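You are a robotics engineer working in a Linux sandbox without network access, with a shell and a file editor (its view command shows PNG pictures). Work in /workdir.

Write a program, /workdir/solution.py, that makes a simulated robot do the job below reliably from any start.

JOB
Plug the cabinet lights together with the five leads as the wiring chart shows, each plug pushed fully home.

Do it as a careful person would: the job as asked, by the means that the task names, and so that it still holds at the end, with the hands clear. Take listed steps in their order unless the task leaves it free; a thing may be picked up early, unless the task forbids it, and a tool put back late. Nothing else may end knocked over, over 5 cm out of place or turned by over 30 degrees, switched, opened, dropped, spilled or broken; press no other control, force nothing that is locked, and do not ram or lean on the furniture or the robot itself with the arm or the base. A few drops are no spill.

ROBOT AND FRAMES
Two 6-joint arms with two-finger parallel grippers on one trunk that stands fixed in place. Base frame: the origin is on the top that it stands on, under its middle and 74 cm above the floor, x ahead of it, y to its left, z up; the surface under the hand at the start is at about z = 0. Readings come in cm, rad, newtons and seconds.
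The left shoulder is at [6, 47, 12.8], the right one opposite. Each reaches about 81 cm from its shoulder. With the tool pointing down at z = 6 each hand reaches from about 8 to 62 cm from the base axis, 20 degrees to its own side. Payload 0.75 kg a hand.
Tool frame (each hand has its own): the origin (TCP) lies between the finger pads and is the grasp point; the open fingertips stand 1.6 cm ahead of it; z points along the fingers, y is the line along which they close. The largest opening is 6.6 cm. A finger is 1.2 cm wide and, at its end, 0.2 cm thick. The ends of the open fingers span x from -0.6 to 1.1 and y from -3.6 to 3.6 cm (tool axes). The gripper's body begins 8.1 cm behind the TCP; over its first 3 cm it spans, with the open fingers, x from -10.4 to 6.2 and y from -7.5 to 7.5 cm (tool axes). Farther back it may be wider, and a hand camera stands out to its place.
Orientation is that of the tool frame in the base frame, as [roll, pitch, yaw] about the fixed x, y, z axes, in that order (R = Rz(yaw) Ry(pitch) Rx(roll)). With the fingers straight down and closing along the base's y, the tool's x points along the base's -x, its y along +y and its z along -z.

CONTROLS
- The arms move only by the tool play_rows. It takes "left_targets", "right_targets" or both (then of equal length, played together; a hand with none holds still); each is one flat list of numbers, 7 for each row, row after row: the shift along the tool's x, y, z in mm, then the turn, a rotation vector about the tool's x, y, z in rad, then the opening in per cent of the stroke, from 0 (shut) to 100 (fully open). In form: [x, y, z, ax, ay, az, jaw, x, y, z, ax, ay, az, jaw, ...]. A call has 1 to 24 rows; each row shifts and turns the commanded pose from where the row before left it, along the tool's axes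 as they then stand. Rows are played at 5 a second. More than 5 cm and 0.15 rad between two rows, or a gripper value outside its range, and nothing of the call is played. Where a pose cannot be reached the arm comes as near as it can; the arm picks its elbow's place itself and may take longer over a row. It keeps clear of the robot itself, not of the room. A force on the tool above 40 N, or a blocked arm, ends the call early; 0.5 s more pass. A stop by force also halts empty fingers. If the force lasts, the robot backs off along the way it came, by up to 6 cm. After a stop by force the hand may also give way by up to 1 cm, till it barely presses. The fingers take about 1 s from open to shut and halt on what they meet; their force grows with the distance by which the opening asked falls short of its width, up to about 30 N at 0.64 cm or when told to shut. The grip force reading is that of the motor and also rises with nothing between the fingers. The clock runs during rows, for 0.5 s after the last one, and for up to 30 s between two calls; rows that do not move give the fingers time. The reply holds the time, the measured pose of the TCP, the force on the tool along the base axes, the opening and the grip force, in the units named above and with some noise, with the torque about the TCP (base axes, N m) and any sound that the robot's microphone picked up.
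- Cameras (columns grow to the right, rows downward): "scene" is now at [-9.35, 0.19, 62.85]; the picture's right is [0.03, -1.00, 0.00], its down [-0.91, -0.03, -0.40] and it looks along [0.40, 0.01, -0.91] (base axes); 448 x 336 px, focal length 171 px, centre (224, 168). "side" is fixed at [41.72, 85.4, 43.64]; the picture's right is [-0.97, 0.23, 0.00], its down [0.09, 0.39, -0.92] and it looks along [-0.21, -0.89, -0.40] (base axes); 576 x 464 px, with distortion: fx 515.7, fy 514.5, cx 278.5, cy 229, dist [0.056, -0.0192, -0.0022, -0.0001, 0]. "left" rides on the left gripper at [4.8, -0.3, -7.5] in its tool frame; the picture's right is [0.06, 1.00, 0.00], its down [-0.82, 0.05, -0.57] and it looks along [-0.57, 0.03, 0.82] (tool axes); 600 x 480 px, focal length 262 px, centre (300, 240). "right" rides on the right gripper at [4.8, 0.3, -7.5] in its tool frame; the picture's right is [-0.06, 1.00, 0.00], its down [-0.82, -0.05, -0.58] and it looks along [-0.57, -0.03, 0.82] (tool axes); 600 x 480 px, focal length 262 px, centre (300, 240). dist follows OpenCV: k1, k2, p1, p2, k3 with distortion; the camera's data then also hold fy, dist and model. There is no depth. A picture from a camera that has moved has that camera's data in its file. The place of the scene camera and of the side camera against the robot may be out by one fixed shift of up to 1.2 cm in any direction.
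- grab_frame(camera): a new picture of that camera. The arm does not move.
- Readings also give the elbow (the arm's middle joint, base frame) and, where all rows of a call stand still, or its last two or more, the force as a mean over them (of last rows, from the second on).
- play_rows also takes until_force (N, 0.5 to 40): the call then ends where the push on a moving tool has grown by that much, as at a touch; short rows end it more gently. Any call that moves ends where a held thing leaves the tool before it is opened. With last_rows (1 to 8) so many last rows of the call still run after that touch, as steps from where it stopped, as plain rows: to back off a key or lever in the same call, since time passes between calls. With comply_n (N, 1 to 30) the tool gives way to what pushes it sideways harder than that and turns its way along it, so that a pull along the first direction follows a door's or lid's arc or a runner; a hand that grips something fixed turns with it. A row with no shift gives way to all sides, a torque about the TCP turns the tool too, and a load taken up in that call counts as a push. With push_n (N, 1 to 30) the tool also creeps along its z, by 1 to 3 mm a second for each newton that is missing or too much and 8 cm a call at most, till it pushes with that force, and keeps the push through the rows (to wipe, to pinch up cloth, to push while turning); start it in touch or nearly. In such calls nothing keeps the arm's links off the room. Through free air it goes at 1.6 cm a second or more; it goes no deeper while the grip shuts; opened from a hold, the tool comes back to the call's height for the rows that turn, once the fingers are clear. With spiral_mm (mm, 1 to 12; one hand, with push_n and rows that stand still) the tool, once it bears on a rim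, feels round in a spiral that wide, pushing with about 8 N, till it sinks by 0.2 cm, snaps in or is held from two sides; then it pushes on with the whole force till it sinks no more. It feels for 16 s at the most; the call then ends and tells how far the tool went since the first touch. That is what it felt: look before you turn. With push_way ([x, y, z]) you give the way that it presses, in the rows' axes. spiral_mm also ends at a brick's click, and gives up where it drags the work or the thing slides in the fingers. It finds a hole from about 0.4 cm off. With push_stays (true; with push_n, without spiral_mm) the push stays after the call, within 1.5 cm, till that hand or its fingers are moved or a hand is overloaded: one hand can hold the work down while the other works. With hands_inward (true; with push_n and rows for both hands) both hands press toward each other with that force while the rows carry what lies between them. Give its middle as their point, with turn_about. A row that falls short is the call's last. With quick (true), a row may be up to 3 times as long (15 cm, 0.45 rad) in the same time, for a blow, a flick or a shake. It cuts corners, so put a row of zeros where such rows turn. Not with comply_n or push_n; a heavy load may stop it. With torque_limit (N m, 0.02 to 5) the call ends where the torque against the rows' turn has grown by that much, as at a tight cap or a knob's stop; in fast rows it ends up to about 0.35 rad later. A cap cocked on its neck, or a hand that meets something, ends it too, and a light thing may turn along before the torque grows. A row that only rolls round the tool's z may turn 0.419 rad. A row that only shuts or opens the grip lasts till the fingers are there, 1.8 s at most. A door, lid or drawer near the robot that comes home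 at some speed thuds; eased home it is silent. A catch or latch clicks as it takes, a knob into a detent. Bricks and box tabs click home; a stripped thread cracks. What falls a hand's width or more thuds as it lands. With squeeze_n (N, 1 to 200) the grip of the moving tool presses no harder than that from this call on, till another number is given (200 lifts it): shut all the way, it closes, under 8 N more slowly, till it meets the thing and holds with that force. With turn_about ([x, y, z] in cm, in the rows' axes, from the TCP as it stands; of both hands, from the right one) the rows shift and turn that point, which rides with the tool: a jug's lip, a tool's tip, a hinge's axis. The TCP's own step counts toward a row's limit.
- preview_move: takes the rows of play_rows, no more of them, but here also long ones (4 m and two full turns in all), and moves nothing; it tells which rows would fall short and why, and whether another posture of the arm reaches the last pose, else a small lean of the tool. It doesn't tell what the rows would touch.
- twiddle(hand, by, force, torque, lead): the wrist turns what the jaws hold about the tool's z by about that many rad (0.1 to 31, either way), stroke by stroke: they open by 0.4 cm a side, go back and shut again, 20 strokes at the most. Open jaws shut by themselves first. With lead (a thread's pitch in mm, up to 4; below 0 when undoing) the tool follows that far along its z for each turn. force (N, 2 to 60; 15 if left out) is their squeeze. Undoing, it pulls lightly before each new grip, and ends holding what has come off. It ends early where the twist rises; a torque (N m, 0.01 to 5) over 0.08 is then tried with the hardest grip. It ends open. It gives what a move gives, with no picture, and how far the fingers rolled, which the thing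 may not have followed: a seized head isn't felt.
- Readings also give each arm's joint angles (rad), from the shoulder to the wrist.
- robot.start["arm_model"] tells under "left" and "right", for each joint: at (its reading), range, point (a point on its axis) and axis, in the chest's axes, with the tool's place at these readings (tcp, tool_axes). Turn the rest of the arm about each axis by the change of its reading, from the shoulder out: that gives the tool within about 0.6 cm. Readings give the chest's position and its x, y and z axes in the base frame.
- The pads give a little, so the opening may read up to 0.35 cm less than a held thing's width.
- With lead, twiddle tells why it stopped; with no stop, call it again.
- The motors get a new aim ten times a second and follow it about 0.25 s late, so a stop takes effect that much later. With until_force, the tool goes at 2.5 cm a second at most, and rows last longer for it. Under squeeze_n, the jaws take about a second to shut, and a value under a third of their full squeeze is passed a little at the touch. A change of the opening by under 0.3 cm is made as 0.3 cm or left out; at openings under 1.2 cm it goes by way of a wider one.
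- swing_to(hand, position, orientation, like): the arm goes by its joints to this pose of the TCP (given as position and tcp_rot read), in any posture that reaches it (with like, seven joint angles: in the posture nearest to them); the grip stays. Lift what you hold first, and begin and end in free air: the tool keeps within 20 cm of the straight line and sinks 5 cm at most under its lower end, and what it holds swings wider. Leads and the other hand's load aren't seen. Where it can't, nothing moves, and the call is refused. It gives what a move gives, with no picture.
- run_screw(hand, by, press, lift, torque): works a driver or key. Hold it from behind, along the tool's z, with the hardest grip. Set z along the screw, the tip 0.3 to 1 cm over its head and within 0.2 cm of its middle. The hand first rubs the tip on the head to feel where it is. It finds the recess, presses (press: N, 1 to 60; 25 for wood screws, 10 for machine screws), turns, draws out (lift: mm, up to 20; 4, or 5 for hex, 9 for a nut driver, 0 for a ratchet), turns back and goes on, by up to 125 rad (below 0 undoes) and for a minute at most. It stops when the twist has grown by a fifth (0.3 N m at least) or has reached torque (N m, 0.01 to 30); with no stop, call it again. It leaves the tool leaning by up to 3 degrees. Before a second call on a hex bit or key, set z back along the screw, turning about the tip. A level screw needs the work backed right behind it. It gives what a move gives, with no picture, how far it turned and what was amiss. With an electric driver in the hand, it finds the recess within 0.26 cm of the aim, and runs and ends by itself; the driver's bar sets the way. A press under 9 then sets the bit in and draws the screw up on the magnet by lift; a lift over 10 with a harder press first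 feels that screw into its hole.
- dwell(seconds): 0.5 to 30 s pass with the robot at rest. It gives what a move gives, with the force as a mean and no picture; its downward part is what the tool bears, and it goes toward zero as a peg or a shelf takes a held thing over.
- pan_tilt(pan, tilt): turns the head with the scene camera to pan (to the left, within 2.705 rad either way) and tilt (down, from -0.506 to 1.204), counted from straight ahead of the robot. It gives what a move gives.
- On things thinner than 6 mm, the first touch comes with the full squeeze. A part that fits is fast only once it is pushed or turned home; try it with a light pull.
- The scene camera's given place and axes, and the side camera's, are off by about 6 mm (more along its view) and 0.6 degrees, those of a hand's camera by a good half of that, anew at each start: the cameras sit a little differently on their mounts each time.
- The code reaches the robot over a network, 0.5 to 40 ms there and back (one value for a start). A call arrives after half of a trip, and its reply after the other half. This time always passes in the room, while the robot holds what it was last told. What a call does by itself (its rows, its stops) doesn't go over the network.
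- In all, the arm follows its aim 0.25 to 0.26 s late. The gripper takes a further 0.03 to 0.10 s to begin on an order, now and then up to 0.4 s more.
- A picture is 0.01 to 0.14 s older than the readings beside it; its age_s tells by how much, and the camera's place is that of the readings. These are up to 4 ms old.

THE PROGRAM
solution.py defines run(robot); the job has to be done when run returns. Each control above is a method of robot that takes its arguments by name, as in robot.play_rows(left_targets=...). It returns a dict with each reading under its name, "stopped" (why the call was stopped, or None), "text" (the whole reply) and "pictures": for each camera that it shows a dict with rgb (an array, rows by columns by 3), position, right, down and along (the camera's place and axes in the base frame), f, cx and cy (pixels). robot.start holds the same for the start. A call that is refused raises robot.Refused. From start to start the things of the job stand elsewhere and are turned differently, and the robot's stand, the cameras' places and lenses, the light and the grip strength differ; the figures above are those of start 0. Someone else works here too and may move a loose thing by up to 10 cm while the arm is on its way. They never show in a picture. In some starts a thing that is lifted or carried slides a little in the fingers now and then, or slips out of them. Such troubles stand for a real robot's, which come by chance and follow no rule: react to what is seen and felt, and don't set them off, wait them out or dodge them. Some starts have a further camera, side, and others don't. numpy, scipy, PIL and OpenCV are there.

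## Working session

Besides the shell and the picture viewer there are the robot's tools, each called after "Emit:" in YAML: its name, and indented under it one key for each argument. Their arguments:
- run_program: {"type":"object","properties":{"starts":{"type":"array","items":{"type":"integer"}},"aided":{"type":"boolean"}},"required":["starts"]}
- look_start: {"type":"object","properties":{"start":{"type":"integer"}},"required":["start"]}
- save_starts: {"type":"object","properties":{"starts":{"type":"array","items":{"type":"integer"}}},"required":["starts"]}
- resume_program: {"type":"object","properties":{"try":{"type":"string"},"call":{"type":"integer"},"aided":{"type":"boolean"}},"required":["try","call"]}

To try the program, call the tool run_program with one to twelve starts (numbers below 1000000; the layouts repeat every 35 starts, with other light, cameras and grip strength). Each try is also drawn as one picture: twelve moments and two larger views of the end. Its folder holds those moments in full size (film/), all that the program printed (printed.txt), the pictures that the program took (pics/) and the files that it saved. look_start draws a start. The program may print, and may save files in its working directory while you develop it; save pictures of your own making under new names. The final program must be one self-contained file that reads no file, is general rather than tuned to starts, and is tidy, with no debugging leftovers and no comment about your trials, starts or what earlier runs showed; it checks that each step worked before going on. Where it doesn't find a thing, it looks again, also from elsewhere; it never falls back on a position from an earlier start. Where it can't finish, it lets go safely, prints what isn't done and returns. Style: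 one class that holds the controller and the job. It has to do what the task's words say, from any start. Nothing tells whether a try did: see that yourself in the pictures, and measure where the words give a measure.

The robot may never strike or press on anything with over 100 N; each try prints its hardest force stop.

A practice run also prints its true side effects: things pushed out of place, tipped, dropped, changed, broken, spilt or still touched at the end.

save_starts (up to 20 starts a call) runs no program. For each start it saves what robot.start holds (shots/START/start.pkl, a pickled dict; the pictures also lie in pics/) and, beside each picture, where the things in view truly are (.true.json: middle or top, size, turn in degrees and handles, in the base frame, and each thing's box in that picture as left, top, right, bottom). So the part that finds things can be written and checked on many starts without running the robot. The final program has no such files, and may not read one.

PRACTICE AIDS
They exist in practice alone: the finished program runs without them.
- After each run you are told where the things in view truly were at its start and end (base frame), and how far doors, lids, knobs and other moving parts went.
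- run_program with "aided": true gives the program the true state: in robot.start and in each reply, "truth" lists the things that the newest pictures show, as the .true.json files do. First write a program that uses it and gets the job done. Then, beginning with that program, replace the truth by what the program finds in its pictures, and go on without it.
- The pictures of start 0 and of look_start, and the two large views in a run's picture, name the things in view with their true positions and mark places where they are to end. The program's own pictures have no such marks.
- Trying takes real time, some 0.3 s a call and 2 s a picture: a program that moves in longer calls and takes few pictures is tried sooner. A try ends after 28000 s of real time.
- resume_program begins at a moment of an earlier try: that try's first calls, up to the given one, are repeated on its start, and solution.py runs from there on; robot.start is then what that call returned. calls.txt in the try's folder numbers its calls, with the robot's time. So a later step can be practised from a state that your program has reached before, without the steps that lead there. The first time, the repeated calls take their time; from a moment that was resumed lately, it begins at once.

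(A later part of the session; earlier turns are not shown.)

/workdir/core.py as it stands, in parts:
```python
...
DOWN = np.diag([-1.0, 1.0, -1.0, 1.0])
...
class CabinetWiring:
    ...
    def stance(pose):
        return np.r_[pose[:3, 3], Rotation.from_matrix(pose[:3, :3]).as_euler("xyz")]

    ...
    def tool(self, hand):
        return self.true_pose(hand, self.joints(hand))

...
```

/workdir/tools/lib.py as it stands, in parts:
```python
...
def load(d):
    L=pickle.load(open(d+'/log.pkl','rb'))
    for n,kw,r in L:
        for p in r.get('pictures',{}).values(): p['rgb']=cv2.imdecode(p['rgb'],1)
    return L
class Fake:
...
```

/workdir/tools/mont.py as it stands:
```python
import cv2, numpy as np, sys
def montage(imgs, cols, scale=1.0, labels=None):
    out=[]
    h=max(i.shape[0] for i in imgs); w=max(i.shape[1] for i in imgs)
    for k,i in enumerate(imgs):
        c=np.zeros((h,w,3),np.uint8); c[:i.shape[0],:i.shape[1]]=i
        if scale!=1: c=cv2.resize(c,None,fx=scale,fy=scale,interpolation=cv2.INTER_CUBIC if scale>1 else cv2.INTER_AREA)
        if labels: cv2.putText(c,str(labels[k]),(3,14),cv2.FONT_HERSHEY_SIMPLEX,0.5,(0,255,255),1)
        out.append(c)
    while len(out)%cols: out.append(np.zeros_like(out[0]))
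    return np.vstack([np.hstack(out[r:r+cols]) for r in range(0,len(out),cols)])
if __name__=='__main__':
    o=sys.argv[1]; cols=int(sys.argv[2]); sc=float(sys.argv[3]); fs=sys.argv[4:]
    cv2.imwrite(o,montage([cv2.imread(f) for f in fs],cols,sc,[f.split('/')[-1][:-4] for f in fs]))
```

Emit:
run_program:
  starts: [0,1,2,3,4,5,6,7,8]
  aided: true

```text
start 0: the program ran to its end; ended at 704 s after 636 calls; force stops 0; side effects: none; picture: runs/015_start0/film.png
truly, at the start (base frame, cm): red lead middle [17.3, 19.4, 0.3]; red plug middle [12.0, 31.3, 0.6], turned -55.0 degrees; red plug middle [22.7, 7.4, 0.6], turned -80.0 degrees; yellow lead middle [15.0, -19.7, 0.3]; yellow plug middle [13.0, -6.8, 0.6], turned -70.0 degrees; yellow plug middle [17.5, -32.5, 0.6], turned -75.0 degrees; white lead middle [16.2, -7.6, 0.3]; white plug middle [18.5, 12.2, 0.6], turned -93.0 degrees; white plug middle [9.6, -26.2, 0.6], turned -118.0 degrees; white lead middle [24.1, 21.1, 0.2]; white plug middle [24.4, 41.1, 0.6], turned -88.0 degrees; white plug middle [23.8, 1.0, 0.6], turned -89.0 degrees; white lead middle [30.2, -0.2, 0.2]; white plug middle [30.6, 19.9, 0.6], turned -88.0 degrees; white plug middle [29.7, -20.3, 0.6], turned -94.0 degrees; wiring chart middle [58.2, -3.7, 13.3], turned -96.0 degrees
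truly, at the end (base frame, cm): red lead middle [28.8, 22.7, 2.0]; red plug middle [33.7, 23.0, 3.4], turned 93.0 degrees; red plug middle [33.7, 17.5, 3.4], turned -159.0 degrees; yellow lead middle [26.4, 10.5, 2.8]; yellow plug middle [33.7, 13.5, 3.4], turned 100.0 degrees; yellow plug middle [33.6, 8.5, 3.5], turned -21.0 degrees; white lead middle [28.3, -16.6, 2.4]; white plug middle [33.7, -3.5, 3.4], turned 26.0 degrees; white plug middle [33.6, -26.5, 3.3], turned 177.0 degrees; white lead middle [23.5, -2.8, 1.5]; white plug middle [33.6, 4.5, 3.3], turned 13.0 degrees; white plug middle [33.7, -10.5, 3.4], turned -179.0 degrees; white lead middle [23.9, -8.5, 1.5]; white plug middle [33.7, 0.5, 3.4], turned 19.0 degrees; white plug middle [33.7, -18.5, 3.4], turned -165.0 degrees; thirty-two amp breaker middle [20.5, -74.7, 3.9], turned -90.0 degrees
plugged 10 calls 636
cpu 55

start 1: the program ran to its end; ended at 978 s after 911 calls; force stops 1, the hardest at 40 N; side effects: none; picture: runs/015_start1/film.png
truly, at the start (base frame, cm): red lead middle [14.1, 17.0, 0.3]; red plug middle [15.3, 30.1, 0.6], turned -84.0 degrees; red plug middle [13.0, 4.0, 0.6], turned -92.0 degrees; yellow lead middle [21.9, -22.1, 0.5]; yellow plug middle [17.6, -9.8, 0.9], turned -26.0 degrees; yellow plug middle [25.9, -34.6, 0.6], turned -130.0 degrees; white lead middle [18.2, -10.1, 0.2]; white plug middle [22.2, 9.6, 0.6], turned -95.0 degrees; white plug middle [14.1, -29.7, 0.6], turned -102.0 degrees; white lead middle [25.7, 23.2, 0.2]; white plug middle [23.4, 43.1, 0.6], turned -81.0 degrees; white plug middle [27.9, 3.2, 0.6], turned -88.0 degrees; white lead middle [29.7, 0.9, 0.2]; white plug middle [30.0, 21.0, 0.6], turned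 -88.0 degrees; white plug middle [29.4, -19.2, 0.6], turned -93.0 degrees; wiring chart middle [59.6, 4.6, 13.3], turned -84.0 degrees
truly, at the end (base frame, cm): red lead middle [26.4, 20.0, 2.6]; red plug middle [33.6, 23.0, 3.4], turned -7.0 degrees; red plug middle [33.7, 17.5, 3.4], turned 5.0 degrees; yellow lead middle [24.9, 5.7, 2.6]; yellow plug middle [26.4, 2.4, 0.6], turned -62.0 degrees; yellow plug middle [33.6, 8.5, 3.4], turned 91.0 degrees; white lead middle [26.1, -11.8, 2.0]; white plug middle [33.6, -3.5, 3.3], turned 12.0 degrees; white plug middle [33.6, -26.4, 3.4], turned -137.0 degrees; white lead middle [24.7, -4.6, 3.0]; white plug middle [33.6, 4.5, 3.3], turned 22.0 degrees; white plug middle [33.7, -10.5, 3.4], turned 133.0 degrees; white lead middle [25.5, -6.4, 1.8]; white plug middle [33.6, 0.6, 3.4], turned 102.0 degrees; white plug middle [33.7, -18.5, 3.4], turned 146.0 degrees; thirty-two amp breaker middle [20.5, -74.7, 3.9], turned -90.0 degrees
Not done: the yellow lead from sensor OUT to splitter IN.
plugged 9 calls 911
cpu 77

start 2: the program ran to its end; ended at 890 s after 768 calls; force stops 0; side effects: none; picture: runs/015_start2/film.png
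truly, at the start (base frame, cm): red lead middle [22.6, 28.9, 0.3]; red plug middle [23.3, 42.0, 0.6], turned -82.0 degrees; red plug middle [21.9, 15.9, 0.6], turned -90.0 degrees; yellow lead middle [14.6, -7.4, 0.4]; yellow plug middle [8.5, 4.1, 0.6], turned -56.0 degrees; yellow plug middle [19.1, -19.7, 0.6], turned 150.0 degrees; white lead middle [11.1, -6.6, 0.2]; white plug middle [15.6, 13.0, 0.6], turned -90.0 degrees; white plug middle [5.7, -25.9, 0.6], turned -104.0 degrees; white lead middle [27.9, 18.9, 0.2]; white plug middle [27.8, 39.0, 0.6], turned -87.0 degrees; white plug middle [28.1, -1.2, 0.6], turned -94.0 degrees; white lead middle [30.1, 5.6, 0.2]; white plug middle [30.7, 25.7, 0.6], turned -89.0 degrees; white plug middle [29.4, -14.4, 0.6], turned -95.0 degrees; wiring chart middle [61.0, 8.9, 13.3], turned -88.0 degrees
truly, at the end (base frame, cm): red lead middle [24.6, 29.0, 1.4]; red plug middle [22.2, 41.0, 0.6], turned 0.0 degrees; red plug middle [33.6, 22.5, 3.4], turned 138.0 degrees; yellow lead middle [22.5, -2.1, 1.6]; yellow plug middle [16.8, 4.8, 0.8], turned -43.0 degrees; yellow plug middle [25.7, 0.6, 1.1], turned 97.0 degrees; white lead middle [27.7, -10.3, 2.0]; white plug middle [33.7, 1.5, 3.4], turned -25.0 degrees; white plug middle [33.7, -21.5, 3.4], turned -35.0 degrees; white lead middle [23.6, 1.7, 1.4]; white plug middle [33.7, 9.5, 3.4], turned -120.0 degrees; white plug middle [33.7, -5.5, 3.4], turned 112.0 degrees; white lead middle [23.9, -4.0, 1.6]; white plug middle [33.6, 5.5, 3.4], turned -131.0 degrees; white plug middle [33.7, -13.5, 3.4], turned 139.0 degrees; thirty-two amp breaker middle [20.5, -69.7, 3.9], turned -90.0 degrees
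Not done: the yellow lead from sensor OUT to splitter IN.
Not done: the red lead from driver OUT to sensor IN.
plugged 7 calls 768
cpu 71

start 3: the program ran to its end; ended at 774 s after 646 calls; force stops 1, the hardest at 40 N; side effects: none; picture: runs/015_start3/film.png
truly, at the start (base frame, cm): red lead middle [20.3, 26.8, 0.3]; red plug middle [18.8, 39.8, 0.6], turned -72.0 degrees; red plug middle [21.9, 13.8, 0.6], turned -81.0 degrees; yellow lead middle [15.2, -15.9, 0.3]; yellow plug middle [13.4, -2.9, 0.6], turned -75.0 degrees; yellow plug middle [17.1, -28.8, 0.6], turned -81.0 degrees; white lead middle [23.9, -18.3, 0.2]; white plug middle [22.0, 1.6, 0.6], turned -79.0 degrees; white plug middle [25.9, -38.3, 0.6], turned -88.0 degrees; white lead middle [21.8, 8.9, 0.2]; white plug middle [24.5, 28.8, 0.6], turned -95.0 degrees; white plug middle [19.2, -11.0, 0.6], turned -102.0 degrees; white lead middle [28.7, 2.0, 0.2]; white plug middle [28.4, 22.1, 0.6], turned -86.0 degrees; white plug middle [29.0, -18.1, 0.6], turned -92.0 degrees; wiring chart middle [55.7, -3.5, 13.3], turned -90.0 degrees
truly, at the end (base frame, cm): red lead middle [20.3, 26.8, 0.3]; red plug middle [18.8, 39.8, 0.6], turned -72.0 degrees; red plug middle [21.9, 13.8, 0.6], turned -37.0 degrees; yellow lead middle [12.5, 10.5, 0.3]; yellow plug middle [1.1, 16.4, 0.6], turned -14.0 degrees; yellow plug middle [25.2, 7.8, 0.6], turned -4.0 degrees; white lead middle [24.6, -15.2, 1.9]; white plug middle [33.7, -3.5, 3.4], turned -79.0 degrees; white plug middle [33.6, -26.5, 3.4], turned 65.0 degrees; white lead middle [24.2, 3.1, 1.2]; white plug middle [24.4, 22.5, 0.6], turned -123.0 degrees; white plug middle [33.7, -10.5, 3.4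], turned 128.0 degrees; white lead middle [24.0, -8.7, 1.5]; white plug middle [33.7, 0.5, 3.4], turned 7.0 degrees; white plug middle [33.6, -18.5, 3.4], turned 110.0 degrees; thirty-two amp breaker middle [20.5, -74.7, 3.9], turned -90.0 degrees
Not done: the white lead from splitter A to light A.
Not done: the yellow lead from sensor OUT to splitter IN.
Not done: the red lead from driver OUT to sensor IN.
plugged 5 calls 646
cpu 70

start 4: the program ran to its end; ended at 1026 s after 888 calls; force stops 0; side effects: none; picture: runs/015_start4/film.png
truly, at the start (base frame, cm): red lead middle [7.4, 20.0, 0.3]; red plug middle [6.1, 33.0, 0.6], turned -73.0 degrees; red plug middle [8.7, 7.0, 0.6], turned -82.0 degrees; yellow lead middle [24.8, -23.4, 0.3]; yellow plug middle [20.0, -11.2, 0.6], turned -58.0 degrees; yellow plug middle [27.9, -36.0, 0.6], turned -73.0 degrees; white lead middle [26.3, -14.8, 0.6]; white plug middle [28.1, 5.2, 0.6], turned 177.0 degrees; white plug middle [23.2, -34.7, 0.6], turned -18.0 degrees; white lead middle [20.3, 22.3, 0.2]; white plug middle [25.6, 41.7, 0.6], turned -102.0 degrees; white plug middle [15.0, 2.9, 0.6], turned -110.0 degrees; white lead middle [25.8, -2.4, 0.2]; white plug middle [24.9, 17.6, 0.6], turned -87.0 degrees; white plug middle [27.6, -22.2, 0.6], turned -81.0 degrees; wiring chart middle [52.6, 5.6, 13.3], turned -96.0 degrees
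truly, at the end (base frame, cm): red lead middle [22.8, 20.7, 3.0]; red plug middle [28.6, 23.0, 3.5], turned 161.0 degrees; red plug middle [28.7, 17.5, 3.4], turned -117.0 degrees; yellow lead middle [22.6, 13.2, 2.6]; yellow plug middle [28.7, 8.5, 3.4], turned 89.0 degrees; yellow plug middle [28.5, 13.5, 3.4], turned -35.0 degrees; white lead middle [19.4, -16.9, 3.1]; white plug middle [18.3, -9.5, 1.7], turned -154.0 degrees; white plug middle [28.6, -26.5, 3.4], turned 90.0 degrees; white lead middle [21.5, -6.7, 2.3]; white plug middle [28.6, 4.4, 3.4], turned -139.0 degrees; white plug middle [28.7, -10.6, 3.4], turned 85.0 degrees; white lead middle [20.0, -9.6, 3.1]; white plug middle [28.6, 0.4, 3.4], turned -115.0 degrees; white plug middle [28.6, -18.5, 3.4], turned -24.0 degrees; blank module middle [28.5, -77.2, 3.6], turned -90.0 degrees
Not done: the white lead from splitter C to light C.
plugged 9 calls 888
cpu 92

start 5: the program ran to its end; ended at 1388 s after 1430 calls; force stops 7, the hardest at 41 N; side effects: none; picture: runs/015_start5/film.png
truly, at the start (base frame, cm): red lead middle [10.7, 8.1, 0.3]; red plug middle [12.2, 21.1, 0.6], turned -85.0 degrees; red plug middle [9.2, -4.9, 0.6], turned -94.0 degrees; yellow lead middle [21.6, -26.1, 0.3]; yellow plug middle [23.1, -13.1, 0.6], turned -95.0 degrees; yellow plug middle [20.4, -39.1, 0.6], turned -92.0 degrees; white lead middle [25.9, -16.5, 0.2]; white plug middle [26.2, 3.5, 0.6], turned -86.0 degrees; white plug middle [27.1, -36.6, 0.6], turned -92.0 degrees; white lead middle [24.6, 12.6, 0.2]; white plug middle [29.2, 32.2, 0.6], turned -102.0 degrees; white plug middle [19.9, -6.9, 0.6], turned -104.0 degrees; white lead middle [26.5, -2.5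, 0.4]; white plug middle [26.2, 17.4, 1.0], turned 175.0 degrees; white plug middle [23.5, -22.2, 0.6], turned -103.0 degrees; wiring chart middle [52.6, -12.0, 13.3], turned -89.0 degrees
truly, at the end (base frame, cm): red lead middle [21.4, 14.7, 2.5]; red plug middle [28.7, 18.0, 3.4], turned 3.0 degrees; red plug middle [28.7, 12.5, 3.4], turned -175.0 degrees; yellow lead middle [23.6, 8.5, 2.4]; yellow plug middle [28.7, 3.5, 3.4], turned -48.0 degrees; yellow plug middle [28.7, 8.5, 3.5], turned -2.0 degrees; white lead middle [15.3, -18.2, 0.3]; white plug middle [23.5, -0.9, 0.6], turned -48.0 degrees; white plug middle [19.9, -32.1, 0.8], turned -86.0 degrees; white lead middle [19.7, -5.6, 1.5]; white plug middle [28.7, -15.5, 3.4], turned 71.0 degrees; white lead middle [18.8, -13.8, 1.8]; white plug middle [28.7, -4.5, 3.4], turned -36.0 degrees; white plug middle [28.7, -23.5, 3.4], turned 118.0 degrees; wiring chart middle [52.6, -12.0, 13.3], turned -89.0 degrees
Not done: the white lead from splitter C to light C.
plugged 8 calls 1430
cpu 86

start 6: the program ran to its end; ended at 1027 s after 976 calls; force stops 1, the hardest at 40 N; side effects: none; picture: runs/015_start6/film.png
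truly, at the start (base frame, cm): red lead middle [11.6, 12.5, 0.3]; red plug middle [8.9, 25.3, 0.6], turned -75.0 degrees; red plug middle [14.4, -0.3, 0.6], turned -77.0 degrees; yellow lead middle [26.2, -19.8, 0.3]; yellow plug middle [25.0, -6.8, 0.6], turned -77.0 degrees; yellow plug middle [27.6, -32.8, 0.6], turned -84.0 degrees; white lead middle [9.7, -11.1, 0.2]; white plug middle [15.5, 8.1, 0.6], turned 38.0 degrees; white plug middle [3.9, -30.3, 0.6], turned -113.0 degrees; white lead middle [28.6, 26.5, 0.2]; white plug middle [30.3, 46.5, 0.6], turned -92.0 degrees; white plug middle [26.9, 6.5, 0.6], turned -99.0 degrees; white lead middle [30.3, 3.7, 0.2]; white plug middle [30.0, 23.7, 0.6], turned -86.0 degrees; white plug middle [30.5, -16.4, 0.6], turned -92.0 degrees; wiring chart middle [56.6, 5.0, 13.3], turned -88.0 degrees
truly, at the end (base frame, cm): red lead middle [26.4, 19.9, 2.7]; red plug middle [33.7, 23.0, 3.4], turned 54.0 degrees; red plug middle [33.7, 17.5, 3.4], turned 16.0 degrees; yellow lead middle [24.5, 1.9, 1.9]; yellow plug middle [22.4, -10.0, 0.6], turned 15.0 degrees; yellow plug middle [33.7, 8.5, 3.4], turned 90.0 degrees; white lead middle [26.6, -4.7, 2.8]; white plug middle [33.7, 4.5, 3.4], turned 12.0 degrees; white plug middle [33.6, -10.5, 3.3], turned 166.0 degrees; white lead middle [24.6, -15.1, 1.9]; white plug middle [33.7, -3.5, 3.4], turned -56.0 degrees; white plug middle [33.7, -26.5, 3.4], turned -171.0 degrees; white lead middle [25.8, -5.0, 1.9]; white plug middle [33.7, 0.5, 3.4], turned -56.0 degrees; white plug middle [33.6, -18.4, 3.4], turned 123.0 degrees; thirty-two amp breaker middle [20.5, -74.7, 3.9], turned -90.0 degrees
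Not done: the yellow lead from sensor OUT to splitter IN.
plugged 9 calls 976
cpu 73

start 7: the program ran to its end; ended at 1203 s after 1136 calls; force stops 9, the hardest at 42 N; side effects: none; picture: runs/015_start7/film.png
truly, at the start (base frame, cm): red lead middle [20.0, 10.0, 0.4]; red plug middle [20.9, 23.0, 0.6], turned -91.0 degrees; red plug middle [18.3, -2.9, 0.6], turned -107.0 degrees; yellow lead middle [30.9, -26.6, 0.3]; yellow plug middle [26.1, -14.5, 0.6], turned -61.0 degrees; yellow plug middle [35.7, -38.8, 0.6], turned -68.0 degrees; white lead middle [12.4, -9.9, 0.2]; white plug middle [12.7, 9.9, 0.6], turned -86.0 degrees; white plug middle [7.9, -29.3, 0.6], turned -107.0 degrees; white lead middle [20.2, 16.4, 0.2]; white plug middle [15.7, 35.9, 0.6], turned -75.0 degrees; white plug middle [23.9, -3.2, 0.6], turned -81.0 degrees; white lead middle [31.0, -3.2, 0.2]; white plug middle [29.9, 16.8, 0.6], turned -84.0 degrees; white plug middle [32.0, -23.3, 0.6], turned -89.0 degrees; wiring chart middle [58.3, 9.9, 13.3], turned -83.0 degrees
truly, at the end (base frame, cm): red lead middle [28.8, 17.5, 1.7]; red plug middle [33.6, 23.0, 3.5], turned 149.0 degrees; red plug middle [33.7, 17.5, 3.4], turned 54.0 degrees; yellow lead middle [30.9, -26.6, 0.3]; yellow plug middle [26.1, -14.5, 0.6], turned -61.0 degrees; yellow plug middle [35.7, -38.8, 0.6], turned -68.0 degrees; white lead middle [22.4, -10.2, 0.2]; white plug middle [23.5, 9.8, 0.6], turned 89.0 degrees; white plug middle [21.0, -30.2, 0.6], turned -100.0 degrees; white lead middle [28.8, 3.1, 2.2]; white plug middle [33.6, 4.5, 3.4], turned 72.0 degrees; white plug middle [33.6, -10.4, 3.4], turned 147.0 degrees; white lead middle [26.3,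 -12.5, 1.0]; white plug middle [30.9, 6.0, 0.6], turned -35.0 degrees; white plug middle [33.6, -26.5, 3.5], turned 14.0 degrees; thirty-two amp breaker middle [20.5, -74.7, 3.9], turned -90.0 degrees
Not done: the white lead from splitter B to light B.
Not done: the white lead from splitter C to light C.
Not done: the yellow lead from sensor OUT to splitter IN.
plugged 5 calls 1136
cpu 121

start 8: the program ran to its end; ended at 721 s after 662 calls; force stops 0; side effects: none; picture: runs/015_start8/film.png
truly, at the start (base frame, cm): red lead middle [9.5, 10.8, 0.3]; red plug middle [8.2, 23.8, 0.6], turned -73.0 degrees; red plug middle [10.8, -2.3, 0.6], turned -82.0 degrees; yellow lead middle [20.6, -17.2, 0.3]; yellow plug middle [17.7, -4.5, 0.6], turned -70.0 degrees; yellow plug middle [23.7, -29.9, 0.6], turned -76.0 degrees; white lead middle [24.5, -14.2, 0.2]; white plug middle [19.8, 5.3, 0.6], turned -71.0 degrees; white plug middle [29.2, -33.7, 0.6], turned -80.0 degrees; white lead middle [25.7, 14.8, 0.2]; white plug middle [27.0, 34.9, 0.6], turned -91.0 degrees; white plug middle [24.3, -5.2, 0.6], turned -98.0 degrees; white lead middle [29.6, -0.3, 0.2]; white plug middle [29.1, 19.8, 0.6], turned -85.0 degrees; white plug middle [30.1, -20.4, 0.6], turned -91.0 degrees; wiring chart middle [59.5, 0.4, 13.3], turned -85.0 degrees
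truly, at the end (base frame, cm): red lead middle [26.4, 19.8, 2.7]; red plug middle [33.7, 23.0, 3.4], turned 21.0 degrees; red plug middle [33.7, 17.5, 3.4], turned 8.0 degrees; yellow lead middle [27.8, 10.3, 2.2]; yellow plug middle [33.6, 13.5, 3.5], turned 177.0 degrees; yellow plug middle [33.5, 8.5, 3.3], turned -98.0 degrees; white lead middle [24.6, -15.1, 1.8]; white plug middle [33.7, -3.5, 3.4], turned -121.0 degrees; white plug middle [33.6, -26.5, 3.4], turned 141.0 degrees; white lead middle [23.5, -3.0, 1.7]; white plug middle [33.7, 4.5, 3.4], turned -13.0 degrees; white plug middle [33.7, -10.5, 3.4], turned 152.0 degrees; white lead middle [24.0, -8.5, 1.7]; white plug middle [33.7, 0.5, 3.4], turned -106.0 degrees; white plug middle [33.6, -18.5, 3.4], turned 145.0 degrees; thirty-two amp breaker middle [20.5, -74.7, 3.9], turned -90.0 degrees
plugged 10 calls 662
cpu 60
```

```bash
cd /workdir && ./py tools/rep.py 0 runs/015_start{0,1,2,3,4,8} | cut -c1-260
```

```text
== runs/015_start0
cal 0.17 
c57 [w2:2 w2:2 w2:4 y2:7 r2:1] r w (29,-20,-90°) $1 >lig B z0.83 p-0 P(10N -0.29 MISS) P(10N -0.18 MISS) P(12N 0.65) 
c139 [w2:-1 w2:3 w2:11 y2:4 r2:-2] l w (29,15,70°) $-5 >spl B P(10N 0.81) 
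c193 [w2:-1 w2:3 y2:4 r2:-2] r w (23,1,-85°) $1 >lig A P(22N 0.77) 
c254 [w2:-1 w2:9 y2:4 r2:-1] l w (23,24,85°) $-4 >spl A P(12N 0.80) 
c309 [w2:-1 y2:5 r2:-2] l w (18,12,90°) $3 >spl C P(12N 0.80) 
c364 [w2:7 y2:4 r2:-2] l r (22,8,-65°) $10 >senIN P(15N 0.96) 
c421 [w2:4 y2:4 r2:8] l r (12,31,130°) $-2 >driUT lean(0, -0.25, 0.0) P(12N 0.80) 
c481 [w2:4 y2:4] l y (12,-7,95°) $10 >senUT lean(0, 0, -0.2) P(15N 0.77) 
c538 [w2:6 y2:13] r w (9,-26,-100°) $-3 >lig C lean(0, 0, -0.2) P(15N 0.54) 
c597 [y2:7] l y (18,-5,-115°) $-1 >splIN high z0.75 p9 STOP[stopped in row 1 (left hand): the arm wa] P(25N 0.76) 
== runs/015_start1
cal 0.16 
c57 [w2:2 w2:4 w2:4 y2:4 r2:1] r w (30,-19,-90°) $1 >lig B P(18N 0.92) 
c113 [w2:1 w2:2 w2:9 y2:2 r2:-2] l w (29,15,75°) $-5 >spl B P(18N 0.87) 
c169 [w2:0 w2:0 y2:2 r2:-2] r w (28,3,-80°) $1 >lig A P(20N 0.76) 
c228 [w2:0 w2:9 y2:2 r2:-2] l w (22,22,80°) $-4 >spl A z0.80 p-0 STOP[stopped in row 1 (left hand): the arm wa] P(20N 0.28 MISS) P(10N -0.21 MISS) STOP[stopped in row 1 (left hand): the arm wa] P(22N 0.76) 
c320 [w2:0 y2:1 r2:-2] r w (15,-30,-100°) $2 >lig C lean(0, 0, 0.2) P(22N 0.90) 
c382 [w2:8 y2:3 r2:-2] r w (22,6,80°) $-4 >spl C P(15N 0.87) 
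c442 [y2:4 r2:-2] l r (15,30,85°) $2 >driUT P(15N 0.70) 
c499 [y2:3 r2:7] l r (15,8,-120°) $-4 >senIN P(15N 0.85) 
c560 [y2:3] r y (27,-34,-75°) $15 >SHIFT along 0 turn 0 to [22.  6.] 
c604 [y1:33] l y (22,1,60°) $9 >splIN z0.66 p11 P(20N 0.79) 
c664 [y2:18] l y (22,-1,100°) $-0 >senUT lean(0, 0, -0.2) high z0.96 p23 CLASP-FAIL(c678) 
c704 [y2:14] l y (23,-1,85°) $4 >senUT high z1.09 p-5 CLASP-FAIL(c718) 
c744 [y2:15] l y (23,-1,85°) $6 >senUT z1.00 p-4 STOP[stopped in row 11 (left hand): the force] CARRY-FAIL(c759) 
c790 [y2:17] l y (26,-0,-15°) $-4 >senUT z0.99 p14 CLASP-FAIL(c804) 
c830 [y2:13] l y (26,-0,-10°) $0 >senUT z0.52 p7 CLASP-FAIL(c844) 
c870 [y2:12] l y (26,-0,-10°) $9 >senUT high z-0.28 p9 CARRY-FAIL(c884) 
== runs/015_start2
cal 0.15 
c57 [w2:2 w2:2 w2:3 y2:1 r2:0] r w (30,-15,-90°) $1 >lig B P(22N 0.97) 
c116 [w2:-1 w2:-0 w2:7 y2:-1 r2:-2] l w (30,19,70°) $-2 >spl B high STOP[stopped in row 1 (left hand): the arm wa] P(22N 0.96) 
c174 [w2:-1 w2:-1 y2:-2 r2:-2] r w (28,-2,-90°) $0 >lig A STOP[stopped in row 1 (right hand): the arm w] P(22N 1.01) 
c234 [w2:-0 w2:7 y2:-1 r2:-2] l w (28,28,75°) $-4 >spl A P(18N 0.84) 
c294 [w2:-0 y2:-1 r2:-2] l w (16,13,85°) $2 >spl C P(20N 0.92) 
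c356 [w2:9 y2:-1 r2:-2] r w (6,-24,-115°) $-4 >lig C CLASP-FAIL(c371) 
c398 [w2:6 y2:-2 r2:-3] r w (6,-24,-115°) $1 >lig C P(15N 0.87) 
c461 [y2:4 r2:-2] l r (22,16,-90°) $3 >senIN P(18N 0.89) 
c520 [y2:1 r2:6] l r (23,41,85°) $-2 >driUT lean(0, -0.25, 0.0) CLASP-FAIL(c534) 
c560 [y2:2 r2:4] l r (22,41,85°) $3 >driUT lean(0, -0.25, 0.0) CLASP-FAIL(c568) 
c593 [y2:2 r2:3] l y (14,2,135°) $5 >senUT CLASP-FAIL(c608) 
c635 [y2:2 r2:4] l r (22,41,85°) $8 >driUT lean(0, -0.25, 0.0) CLASP-FAIL(c643) 
c662 [y2:0 r1:32] l y (14,2,135°) $10 >senUT 
c685 [y2:0 r1:32] r y (25,-21,-90°) $15 >SHIFT along 0 turn 0 to [25.  0.] 
c719 [y1:32 r1:32] l y (17,5,135°) $9 >splIN 
c743 [y1:32 r2:9] l r (23,42,85°) $13 >driUT lean(0, -0.25, 0.0) 
== runs/015_start3
cal 0.15 
c57 [w2:3 w2:4 w2:4 y2:4 r2:0] r w (29,-19,-90°) $1 >lig B P(22N 0.94) 
c115 [w2:1 w2:1 w2:10 y2:2 r2:-3] l w (28,14,70°) $-4 >spl B P(15N 0.80) 
c170 [w2:1 w2:5 y2:3 r2:-3] r w (22,1,95°) $1 >spl C P(20N 0.93) 
c229 [w2:2 w2:7 y2:3 r2:-3] r w (24,-34,-70°) $-5 >lig C P(18N 0.94) 
c289 [w2:1 y2:3 r2:-2] l r (20,40,95°) $4 >driUT lean(0, -0.25, 0.0) z0.86 p1 CLASP-FAIL(c296) 
c315 [w1:26 y2:1 r1:28] l y (14,-4,95°) $9 >senUT lean(0, 0, -0.2) 
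c336 [w1:26 y2:4 r1:28] l r (23,13,-85°) $11 >senIN high 
c357 [w1:26 y2:3 r1:28] r w (17,-12,-105°) $11 >lig A lean(0, 0, 0.2) high P(15N 0.82) 
c408 [w2:13 y2:4 r1:28] l w (25,20,85°) $-4 >spl A 
c428 [w2:11 y2:2 r1:28] l w (25,20,85°) $1 >spl A 
c449 [w2:22 y2:4 r1:28] r y (17,-29,-85°) $11 >splIN roll STOP[stopped in row 1 (right hand): the arm w] P(18N 0.50 MISS) STOP[stopped in row 5 (right hand): the force] 
c506 [w2:8 y1:22 r1:28] l w (26,22,80°) $-4 >spl A 
c526 [w2:7 y1:23 r1:28] l w (26,22,80°) $1 >spl A 
c552 [w2:7 y2:2 r2:1] l y (26,7,-5°) $2 >splIN CLASP-FAIL(c561) 
c586 [w2:7 y2:-2 r2:-3] l y (2,16,145°) $2 >senUT 
c617 [w2:7 y2:-1 r2:-3] l w (26,22,80°) $6 >spl A 
== runs/015_start4
cal 0.16 
c57 [w2:4 w2:4 w2:4 y2:4 r2:1] r w (15,3,-105°) $3 >lig A lean(0, 0, -0.2) P(10N 0.72) 
c116 [w2:0 w2:1 w2:10 y2:-0 r2:-2] l w (28,20,90°) $2 >spl A lean(-0.35, 0, 0.0) STOP[stopped in row 1 (left hand): the arm wa] P(20N 0.66) 
c175 [w2:0 w2:1 y2:0 r2:-3] r w (28,-22,-90°) $4 >lig B lean(0.2, 0, 0.0) P(18N 0.75) 
c231 [w2:-0 w2:6 y2:-0 r2:-3] l w (25,16,95°) $-4 >spl B STOP[stopped in row 1 (left hand): the arm wa] P(20N 0.67) 
c289 [w2:0 y2:-0 r2:-3] r w (23,-35,-105°) $8 >lig C P(12N 0.80) 
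c347 [w2:7 y2:0 r2:-2] l r (9,7,-85°) $10 >senIN P(25N 0.85) 
c411 [w2:4 y2:0 r2:8] l r (8,31,130°) $2 >driUT lean(-0.35, 0, 0.0) CLASP-FAIL(c428) 
c455 [w2:4 y2:0 r2:5] l r (8,32,130°) $7 >driUT lean(-0.35, 0, 0.0) CLASP-FAIL(c472) 
c499 [w2:4 y2:0 r2:4] l r (8,32,130°) $12 >driUT lean(-0.35, 0, 0.0) CLASP-FAIL(c516) 
c543 [w2:4 y2:1 r2:4] r y (20,-11,110°) $13 >splIN roll STOP[stopped in row 1 (right hand): the arm w] P(18N 0.77) 
c600 [w2:5 y2:9 r2:4] l y (14,-8,-100°) $-4 >senUT CLASP-FAIL(c611) 
c637 [w2:5 y2:7 r2:4] l y (14,-8,-100°) $1 >senUT P(25N 0.81) 
c699 [w2:5 r2:4] l r (9,32,130°) $16 >SHIFT along 4 turn 0 to [13. 21.] 
c745 [w2:5 r2:5] l r (6,26,150°) $-4 >driUT P(22N 0.74) 
c811 [w2:5] r w (28,7,85°) $19 >SHIFT along 12 turn 0 to [ 13. -18.] CARRY-FAIL(c824) SHIFT-FAIL(c829) 
c856 [w2:14] r w (23,-16,-60°) $-5 >spl C insp None 
== runs/015_start8
cal 0.13 
c57 [w2:2 w2:2 w2:3 y2:7 r2:1] r w (29,-21,-90°) $1 >lig B P(10N 0.87) 
c110 [w2:-0 w2:0 w2:8 y2:5 r2:-3] l w (28,14,75°) $-5 >spl B P(18N 0.95) 
c169 [w2:-0 w2:0 y2:4 r2:-2] r w (24,-6,-95°) $0 >lig A P(10N 0.79) 
c222 [w2:-0 w2:8 y2:6 r2:-2] l w (26,23,75°) $-4 >spl A P(18N 0.90) 
c281 [w2:1 y2:5 r2:-3] r w (28,-35,-75°) $1 >lig C P(18N 0.88) 
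c338 [w2:7 y2:5 r2:-3] r w (20,5,95°) $-1 >spl C high P(18N 1.02) 
c399 [y1:26 r2:-3] l r (8,24,95°) $4 >driUT lean(0, 0, -0.2) P(20N 0.88) 
c458 [y1:26 r2:8] l r (14,7,-120°) $-4 >senIN P(15N 0.93) 
c519 [y1:26] r y (23,-31,-70°) $11 >splIN roll STOP[stopped in row 1 (right hand): the arm w] P(18N 0.63) 
c578 [y2:6] l y (10,-1,-170°) $13 >SHIFT along 0 turn 3 to [16.  9.] 
c621 [y2:8] l y (14,10,140°) $-4 >senUT P(25N 0.83) 
```

```bash
cd /workdir && ./py tools/rep.py 0 runs/015_start{5,6,7} | cut -c1-300 | sed 's/STOP\[stopped in row [0-9]* ([a-z]* hand): the \(...\)[^]]*\]/STOP-\1/g'
```

```text
== runs/015_start5
cal 0.13 
c57 [w2:3 w2:3 w2:5 y2:2 r2:0] r w (24,-23,-100°) $1 >lig B P(15N 0.73) 
c115 [w2:1 w2:5 w2:7 y2:0 r2:-2] l w (28,10,80°) $0 >spl B lean(-0.2, 0, 0.0) STOP-arm P(18N 0.28 MISS) STOP-for 
c177 [w2:1 w2:1 w2:8 y2:1 r2:-3] r w (24,-4,15°) $-5 >spl B STOP-arm P(22N 0.57 MISS) STOP-for 
c243 [w2:0 w2:0 w2:7 y2:-0 r2:-2] r w (22,-4,15°) $-2 >spl B high z1.28 p-2 STOP-arm P(22N 0.59 MISS) STOP-hel 
c310 [w2:0 w2:0 w2:15 y2:0 r2:-3] r w (29,-5,10°) $-4 >spl B lean(0, 0, -0.2) z3.28 p-3 P(10N 0.06 MISS) STOP-arm P(22N 0.81) 
c387 [w2:-0 w2:0 y2:0 r2:-2] l r (13,21,85°) $2 >driUT P(12N 0.65) 
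c442 [w2:0 w2:1 y2:0 r2:4] l r (11,2,-115°) $-4 >senIN P(10N 0.74) 
c499 [w2:1 w2:1 y2:-0] r y (23,-13,80°) $3 >splIN P(12N 0.88) 
c553 [w2:1 w2:2 y2:7] r y (16,-15,-90°) $-1 >senUT roll STOP-arm P(15N 0.35 MISS) STOP-arm P(15N 0.38 MISS) STOP-arm P(15N 0.39 MISS) STOP-arm P(15N
c693 [w2:2 w2:2 y2:7] l y (21,8,45°) $-5 >senUT z0.93 p13 P(18N 0.80) 
c753 [w2:1 w2:3] l w (30,32,75°) $4 >spl A P(15N 0.65) 
c813 [w2:2 w2:7] r w (20,-13,-30°) $-5 >lig A P(15N 0.89) 
c868 [w2:2] r w (27,-37,-85°) $13 >lig C lean(0.2, 0, 0.0) P(28N 0.56 MISS) STOP-for P(22N 1.48 MISS) STOP-for P(22N 1.53 MISS) STOP-for P(25N 1.34 MISS) STOP[stopped in row 1 (right han
c1040 [w2:5] r w (19,-34,-15°) $9 >lig C z0.84 p-5 P(10N 0.06 MISS) P(10N 0.05 MISS) P(10N 0.07 MISS) P(10N 0.07 MISS) P(10N 0.08 MISS) P(10N 0.07 MISS) 
c1170 [w2:4] r w (20,-33,0°) $9 >lig C z0.99 p-6 P(10N -0.01 MISS) P(10N 0.01 MISS) P(10N -0.01 MISS) P(10N 0.02 MISS) P(10N 0.01 MISS) P(10N 0.03 MISS) 
c1299 [w2:0] r w (20,-33,0°) $13 >lig C P(12N 0.36 MISS) P(10N -0.17 MISS) P(10N -0.17 MISS) P(10N -0.11 MISS) P(10N -0.12 MISS) P(10N -0.12 MISS) 
== runs/015_start6
cal 0.16 
c57 [w2:2 w2:2 w2:3 y2:3 r2:0] r w (31,-16,-85°) $1 >lig B P(22N 0.85) 
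c118 [w2:-1 w2:1 w2:8 y2:2 r2:-2] l w (30,15,80°) $-5 >spl B P(15N 0.76) 
c177 [w2:-1 w2:-0 y2:1 r2:-3] l w (16,8,75°) $0 >spl A P(15N 0.78) 
c234 [w2:-1 w2:6 y2:-0 r2:1] r w (8,-23,-120°) $-4 >lig A STOP-arm P(25N 0.83) 
c299 [w2:-1 y2:2 r2:-2] r w (27,6,-95°) $2 >lig C P(28N 0.62 MISS) P(15N 0.18 MISS) P(12N 0.33 MISS) P(10N 0.06 MISS) P(10N 0.05 MISS) P(28N 0.53 MISS) 
c448 [w2:3 y2:3 r2:-2] r w (26,-26,-5°) $1 >lig C P(18N 1.02) 
c505 [w2:9 y2:3 r2:-2] r w (23,5,70°) $-5 >spl C z0.80 p0 STOP-arm P(20N 0.87) 
c567 [y2:3 r2:-2] l r (10,22,95°) $3 >driUT lean(0, 0, -0.2) P(18N 0.62) 
c627 [y2:3 r2:7] l r (15,8,-120°) $-4 >senIN P(18N 0.81) 
c686 [y2:3] r y (28,-33,-85°) $14 >SHIFT along 0 turn 0 to [16.  0.] 
c731 [y2:6] l y (16,-1,75°) $11 >splIN P(12N 0.79) 
c787 [y2:15] r y (29,-12,-45°) $18 >SHIFT along 0 turn 3 to [16.  0.] CLASP-FAIL(c801) SHIFT-FAIL(c801) 
c827 [y2:11] r y (29,-12,-50°) $19 >SHIFT along 0 turn 3 to [16.  0.] SHIFT-FAIL(c833) 
c859 [y2:11] r y (29,-12,-50°) $27 >SHIFT along 0 turn 3 to [16.  0.] SHIFT-FAIL(c865) 
c891 [y2:12] l y (29,-12,-50°) $29 >SHIFT along 8 turn 0 to [25. 15.] STOP-for CARRY-FAIL(c904) SHIFT-FAIL(c909) 
c935 [y2:10] l y (23,-9,-80°) $-2 >senUT lean(0, -0.25, 0.0) CLASP-FAIL(c949) 
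== runs/015_start7
cal 0.13 
c57 [w2:2 w2:2 w2:4 y2:1 r2:1] l r (21,23,90°) $2 >driUT STOP-for P(28N 0.67 MISS) STOP-hel 
c126 [w2:-2 w2:-1 w2:1 y2:-2 r2:10] r w (24,-3,-85°) $3 >lig A STOP-arm P(25N 0.89) 
c186 [w2:-2 w2:-1 w2:9 y2:-2 r2:7] l w (19,22,95°) $-4 >spl A P(10N 0.88) 
c241 [w2:-2 w2:-1 y2:-2 r2:11] l r (33,22,5°) $4 >driUT z3.49 p1 STOP-for P(22N 1.16 MISS) STOP-for P(28N 0.97 MISS) STOP-for P(25N 1.03 MISS) STOP[stopped in row 1 (left hand): the forc
c408 [w2:-2 w2:-1 y2:-2 r2:2] l r (25,26,50°) $2 >driUT STOP-for P(28N 0.75 MISS) STOP-for P(28N 0.77 MISS) P(10N 0.28 MISS) P(10N -0.00 MISS) P(28N 0.75 MISS) 
c546 [w2:-2 w2:-1 y2:-2 r2:2] l r (27,26,40°) $2 >driUT P(18N 0.82) 
c605 [w2:-2 w2:-1 y2:-2 r2:9] l r (20,4,-130°) $-1 >senIN high P(12N 0.74) 
c666 [w2:-2 w2:1 y2:-2] r w (33,-23,-85°) $4 >lig C lean(0.2, 0, 0.0) P(28N 0.62 MISS) P(10N 0.26 MISS) P(15N 0.50 MISS) P(10N 0.25 MISS) P(25N 1.08) 
c795 [w2:-2 w2:8 y2:-1] l w (13,10,100°) $13 >SHIFT along 0 turn 3 to [19. 12.] 
c838 [w2:2 w2:5 y2:-1] l w (19,12,75°) $13 >SHIFT along 0 turn 0 to [19. 18.] 
c882 [w2:2 w2:5 y2:-1] l w (19,18,80°) $13 >SHIFT along 0 turn 0 to [19. 24.] 
c925 [w2:2 w2:5 y2:-1] l w (19,24,80°) $13 >SHIFT along 0 turn 0 to [25. 24.] 
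c966 [w2:3 w2:5 y2:-1] l w (25,24,70°) $13 >SHIFT along 0 turn 0 to [19. 24.] 
c1007 [w2:2 w2:5 y2:-1] l w (19,24,80°) $13 >SHIFT along 0 turn 0 to [25. 24.] 
c1050 [w2:3 w2:5 y2:-1] r w (13,-14,-105°) $14 >SHIFT along 0 turn 3 to [ 22. -24.] 
c1093 [w2:4 w2:7 y2:-1] r w (22,-24,-90°) $13 >SHIFT along 0 turn 0 to [ 22. -30.] 
```

```bash
cd /workdir && cat > tools/calls.py <<'E'
from lib import *
from core import *
# usage: calls.py RUN first last : one line a call
d=sys.argv[1]; a,b=int(sys.argv[2]),int(sys.argv[3])
L=pickle.load(open(d+'/log.pkl','rb')); s=CabinetWiring(Fake(L)); c=0
s.arms=[kw for n,kw,r in L if n=='note' and kw['tag']=='end'][0]['arms']
np.set_printoptions(formatter={'float':lambda x:'%.2f'%x})
for n,kw,r in L[1:]:
    if n=='note':
        if a<=c<=b and kw['tag']=='ret': print('   ret',kw['name'],kw['out'] if np.ndim(kw['out'])<2 else s.stance(DOWN@kw['out']))
        continue
    c+=1
    if 'left_position' in r: s.state=r
    if not a<=c<=b: continue
    if n=='grab_frame': print(c,'look',kw['camera']); continue
    h=kw.get('hand') or ('left' if 'left_targets' in kw else 'right'); st=s.stance(s.tool(h)@DOWN)
    extra=[l for l in r['text'].split('\n') if not l.startswith(('left','right','time','chest','head'))]
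    print(c,h[0],'n%d'%(len(kw.get(h+'_targets',[]))//7),st[:3],np.int32(np.degrees(st[3:])),'w%.2f'%r[h+'_width'],'F',np.int32(r[h+'_contact_force']),'q2 %.2f'%r[h+'_joint angles'][3],' '.join(extra)[:330])
E
./py tools/calls.py runs/015_start3 290 322
```

```text
290 l n23 [26.04 41.84 9.78] [  0 -14  94] w6.60 F [ 0 -1  1] q2 2.38 
291 look left
292 l n4 [20.90 39.60 8.77] [  0 -13  95] w6.60 F [3 0 0] q2 2.50 
293 look left
   ret inspect [20.24 39.21 0.86 0.10 0.03 1.68]
294 l n6 [20.93 39.45 8.30] [  0 -13  95] w2.22 F [ 0 -1  1] q2 2.51 
295 l n2 [20.92 39.46 8.29] [  0 -13  95] w2.22 F [0 0 2] q2 2.51 
296 l n6 [21.73 39.19 15.18] [  0 -14  94] w2.22 F [-1  1 -3] q2 2.32 
   ret clasp False
   ret take_plug None
   ret connect False
297 l n19 [32.83 9.30 23.87] [0 0 0] w6.58 F [-4  6 -3] q2 0.98 
298 l n4 [22.58 9.05 24.17] [0 0 0] w6.58 F [ 4 -7  3] q2 1.26 
299 l n4 [17.55 9.10 24.08] [ 0 14 -1] w6.58 F [ 3 -5  2] q2 1.29 
300 l n8 [17.59 29.14 24.29] [ 0 14  0] w6.58 F [ 2 -2  2] q2 1.93 
301 l n3 [22.41 30.95 24.11] [ 0  0 -1] w6.58 F [ 2 -3  2] q2 1.95 
302 l n5 [32.51 31.10 24.14] [0 0 0] w6.58 F [-4  0 -3] q2 1.71 
303 l n5 [26.69 39.91 30.10] [0 0 0] w6.58 F [ 3 -2  2] q2 1.76 
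304 r n10 [31.50 -9.10 19.94] [0 0 0] w6.58 F [-4 -6 -3] q2 1.17 
305 look right
306 r n4 [21.68 -9.02 20.20] [0 0 0] w6.58 F [2 6 2] q2 1.40 
307 look right
308 r n4 [16.94 -9.02 19.95] [ 0 15  0] w6.58 F [0 1 2] q2 1.42 
309 look right
310 r n6 [17.20 -28.77 20.32] [ 0 14  0] w6.58 F [1 4 1] q2 2.03 
311 look right
312 r n3 [22.05 -30.78 20.29] [0 0 0] w6.58 F [2 3 2] q2 2.06 
313 look right
314 r n4 [31.98 -31.09 19.93] [0 0 0] w6.58 F [-4 -3 -2] q2 1.84 
315 look right
316 r n5 [26.13 -39.89 26.30] [0 0 0] w6.58 F [2 1 1] q2 1.89 
317 l n20 [20.52 -2.11 13.40] [ 0  0 83] w6.58 F [-1  6 -1] q2 1.03 
   ret take_plug None
   ret connect False
318 l n16 [32.31 8.92 23.74] [0 0 0] w6.58 F [ 0 -1 -1] q2 0.99 
319 l n4 [22.06 9.12 23.50] [0 0 0] w6.58 F [ 2 -5  2] q2 1.30 
320 l n4 [16.92 9.29 23.25] [ 0 15  0] w6.58 F [ 1 -2  1] q2 1.33 
321 l n7 [17.41 29.01 24.00] [ 0 14  0] w6.58 F [ 2 -2  1] q2 1.94 
322 l n3 [22.62 31.12 23.92] [0 0 0] w6.58 F [ 1 -2  2] q2 1.96 
```

```bash
cd /workdir && cat > tmp/t1.py <<'E'
from lib import *
import re,collections
C=collections.Counter(); ex={}
keys=('time','left_','right_','chest ','head pan')
for d in sorted(glob.glob('runs/015_*')):
    L=pickle.load(open(d+'/log.pkl','rb')); c=0
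    for n,kw,r in L[1:]:
        if n=='note': continue
        c+=1
        if n=='grab_frame': continue
        for l in r['text'].split('\n'):
            if l.startswith(keys) or 'joints allow' in l: continue
            k=re.sub(r'-?[0-9.]+','#',l).replace('left','H').replace('right','H'); C[k]+=1; ex.setdefault(k,(d[-6:],c,l))
for k,v in C.most_common(): print(v,ex[k])
E
./py tmp/t1.py | cut -c1-520
```

```text
2015 ('start1', 759, 'stops so far: 3, the hardest at 40 N')
1859 ('start0', 629, 'stops so far: 1')
72 ('start0', 107, 'heard: snap')
21 ('start0', 629, 'stopped in row 1 (left hand): the arm was blocked; the commanded pose is now the measured one')
19 ('start1', 759, 'stopped in row 11 (left hand): the force on the tool passed its limit at 40 N (the readings are from after the stop); the commanded pose is now the measured one')
5 ('start2', 526, "left hand out of reach, approached as far as the arm can: row 4 (row 4: the arm would meet the robot's body; short by 1.0 cm and 0.0 rad)")
2 ('start5', 280, 'stopped in row 6 (right hand): the held thing left the tool; the commanded pose is now the measured one')
1 ('start1', 887, "left hand out of reach, approached as far as the arm can: row 1 (row 1: the arm can't take that pose from this posture; short by 0.0 cm and 0.07 rad)")
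1 ('start5', 208, 'stopped in row 1 (right hand): the arm was blocked (hand on something outside); the commanded pose is now the measured one')
```

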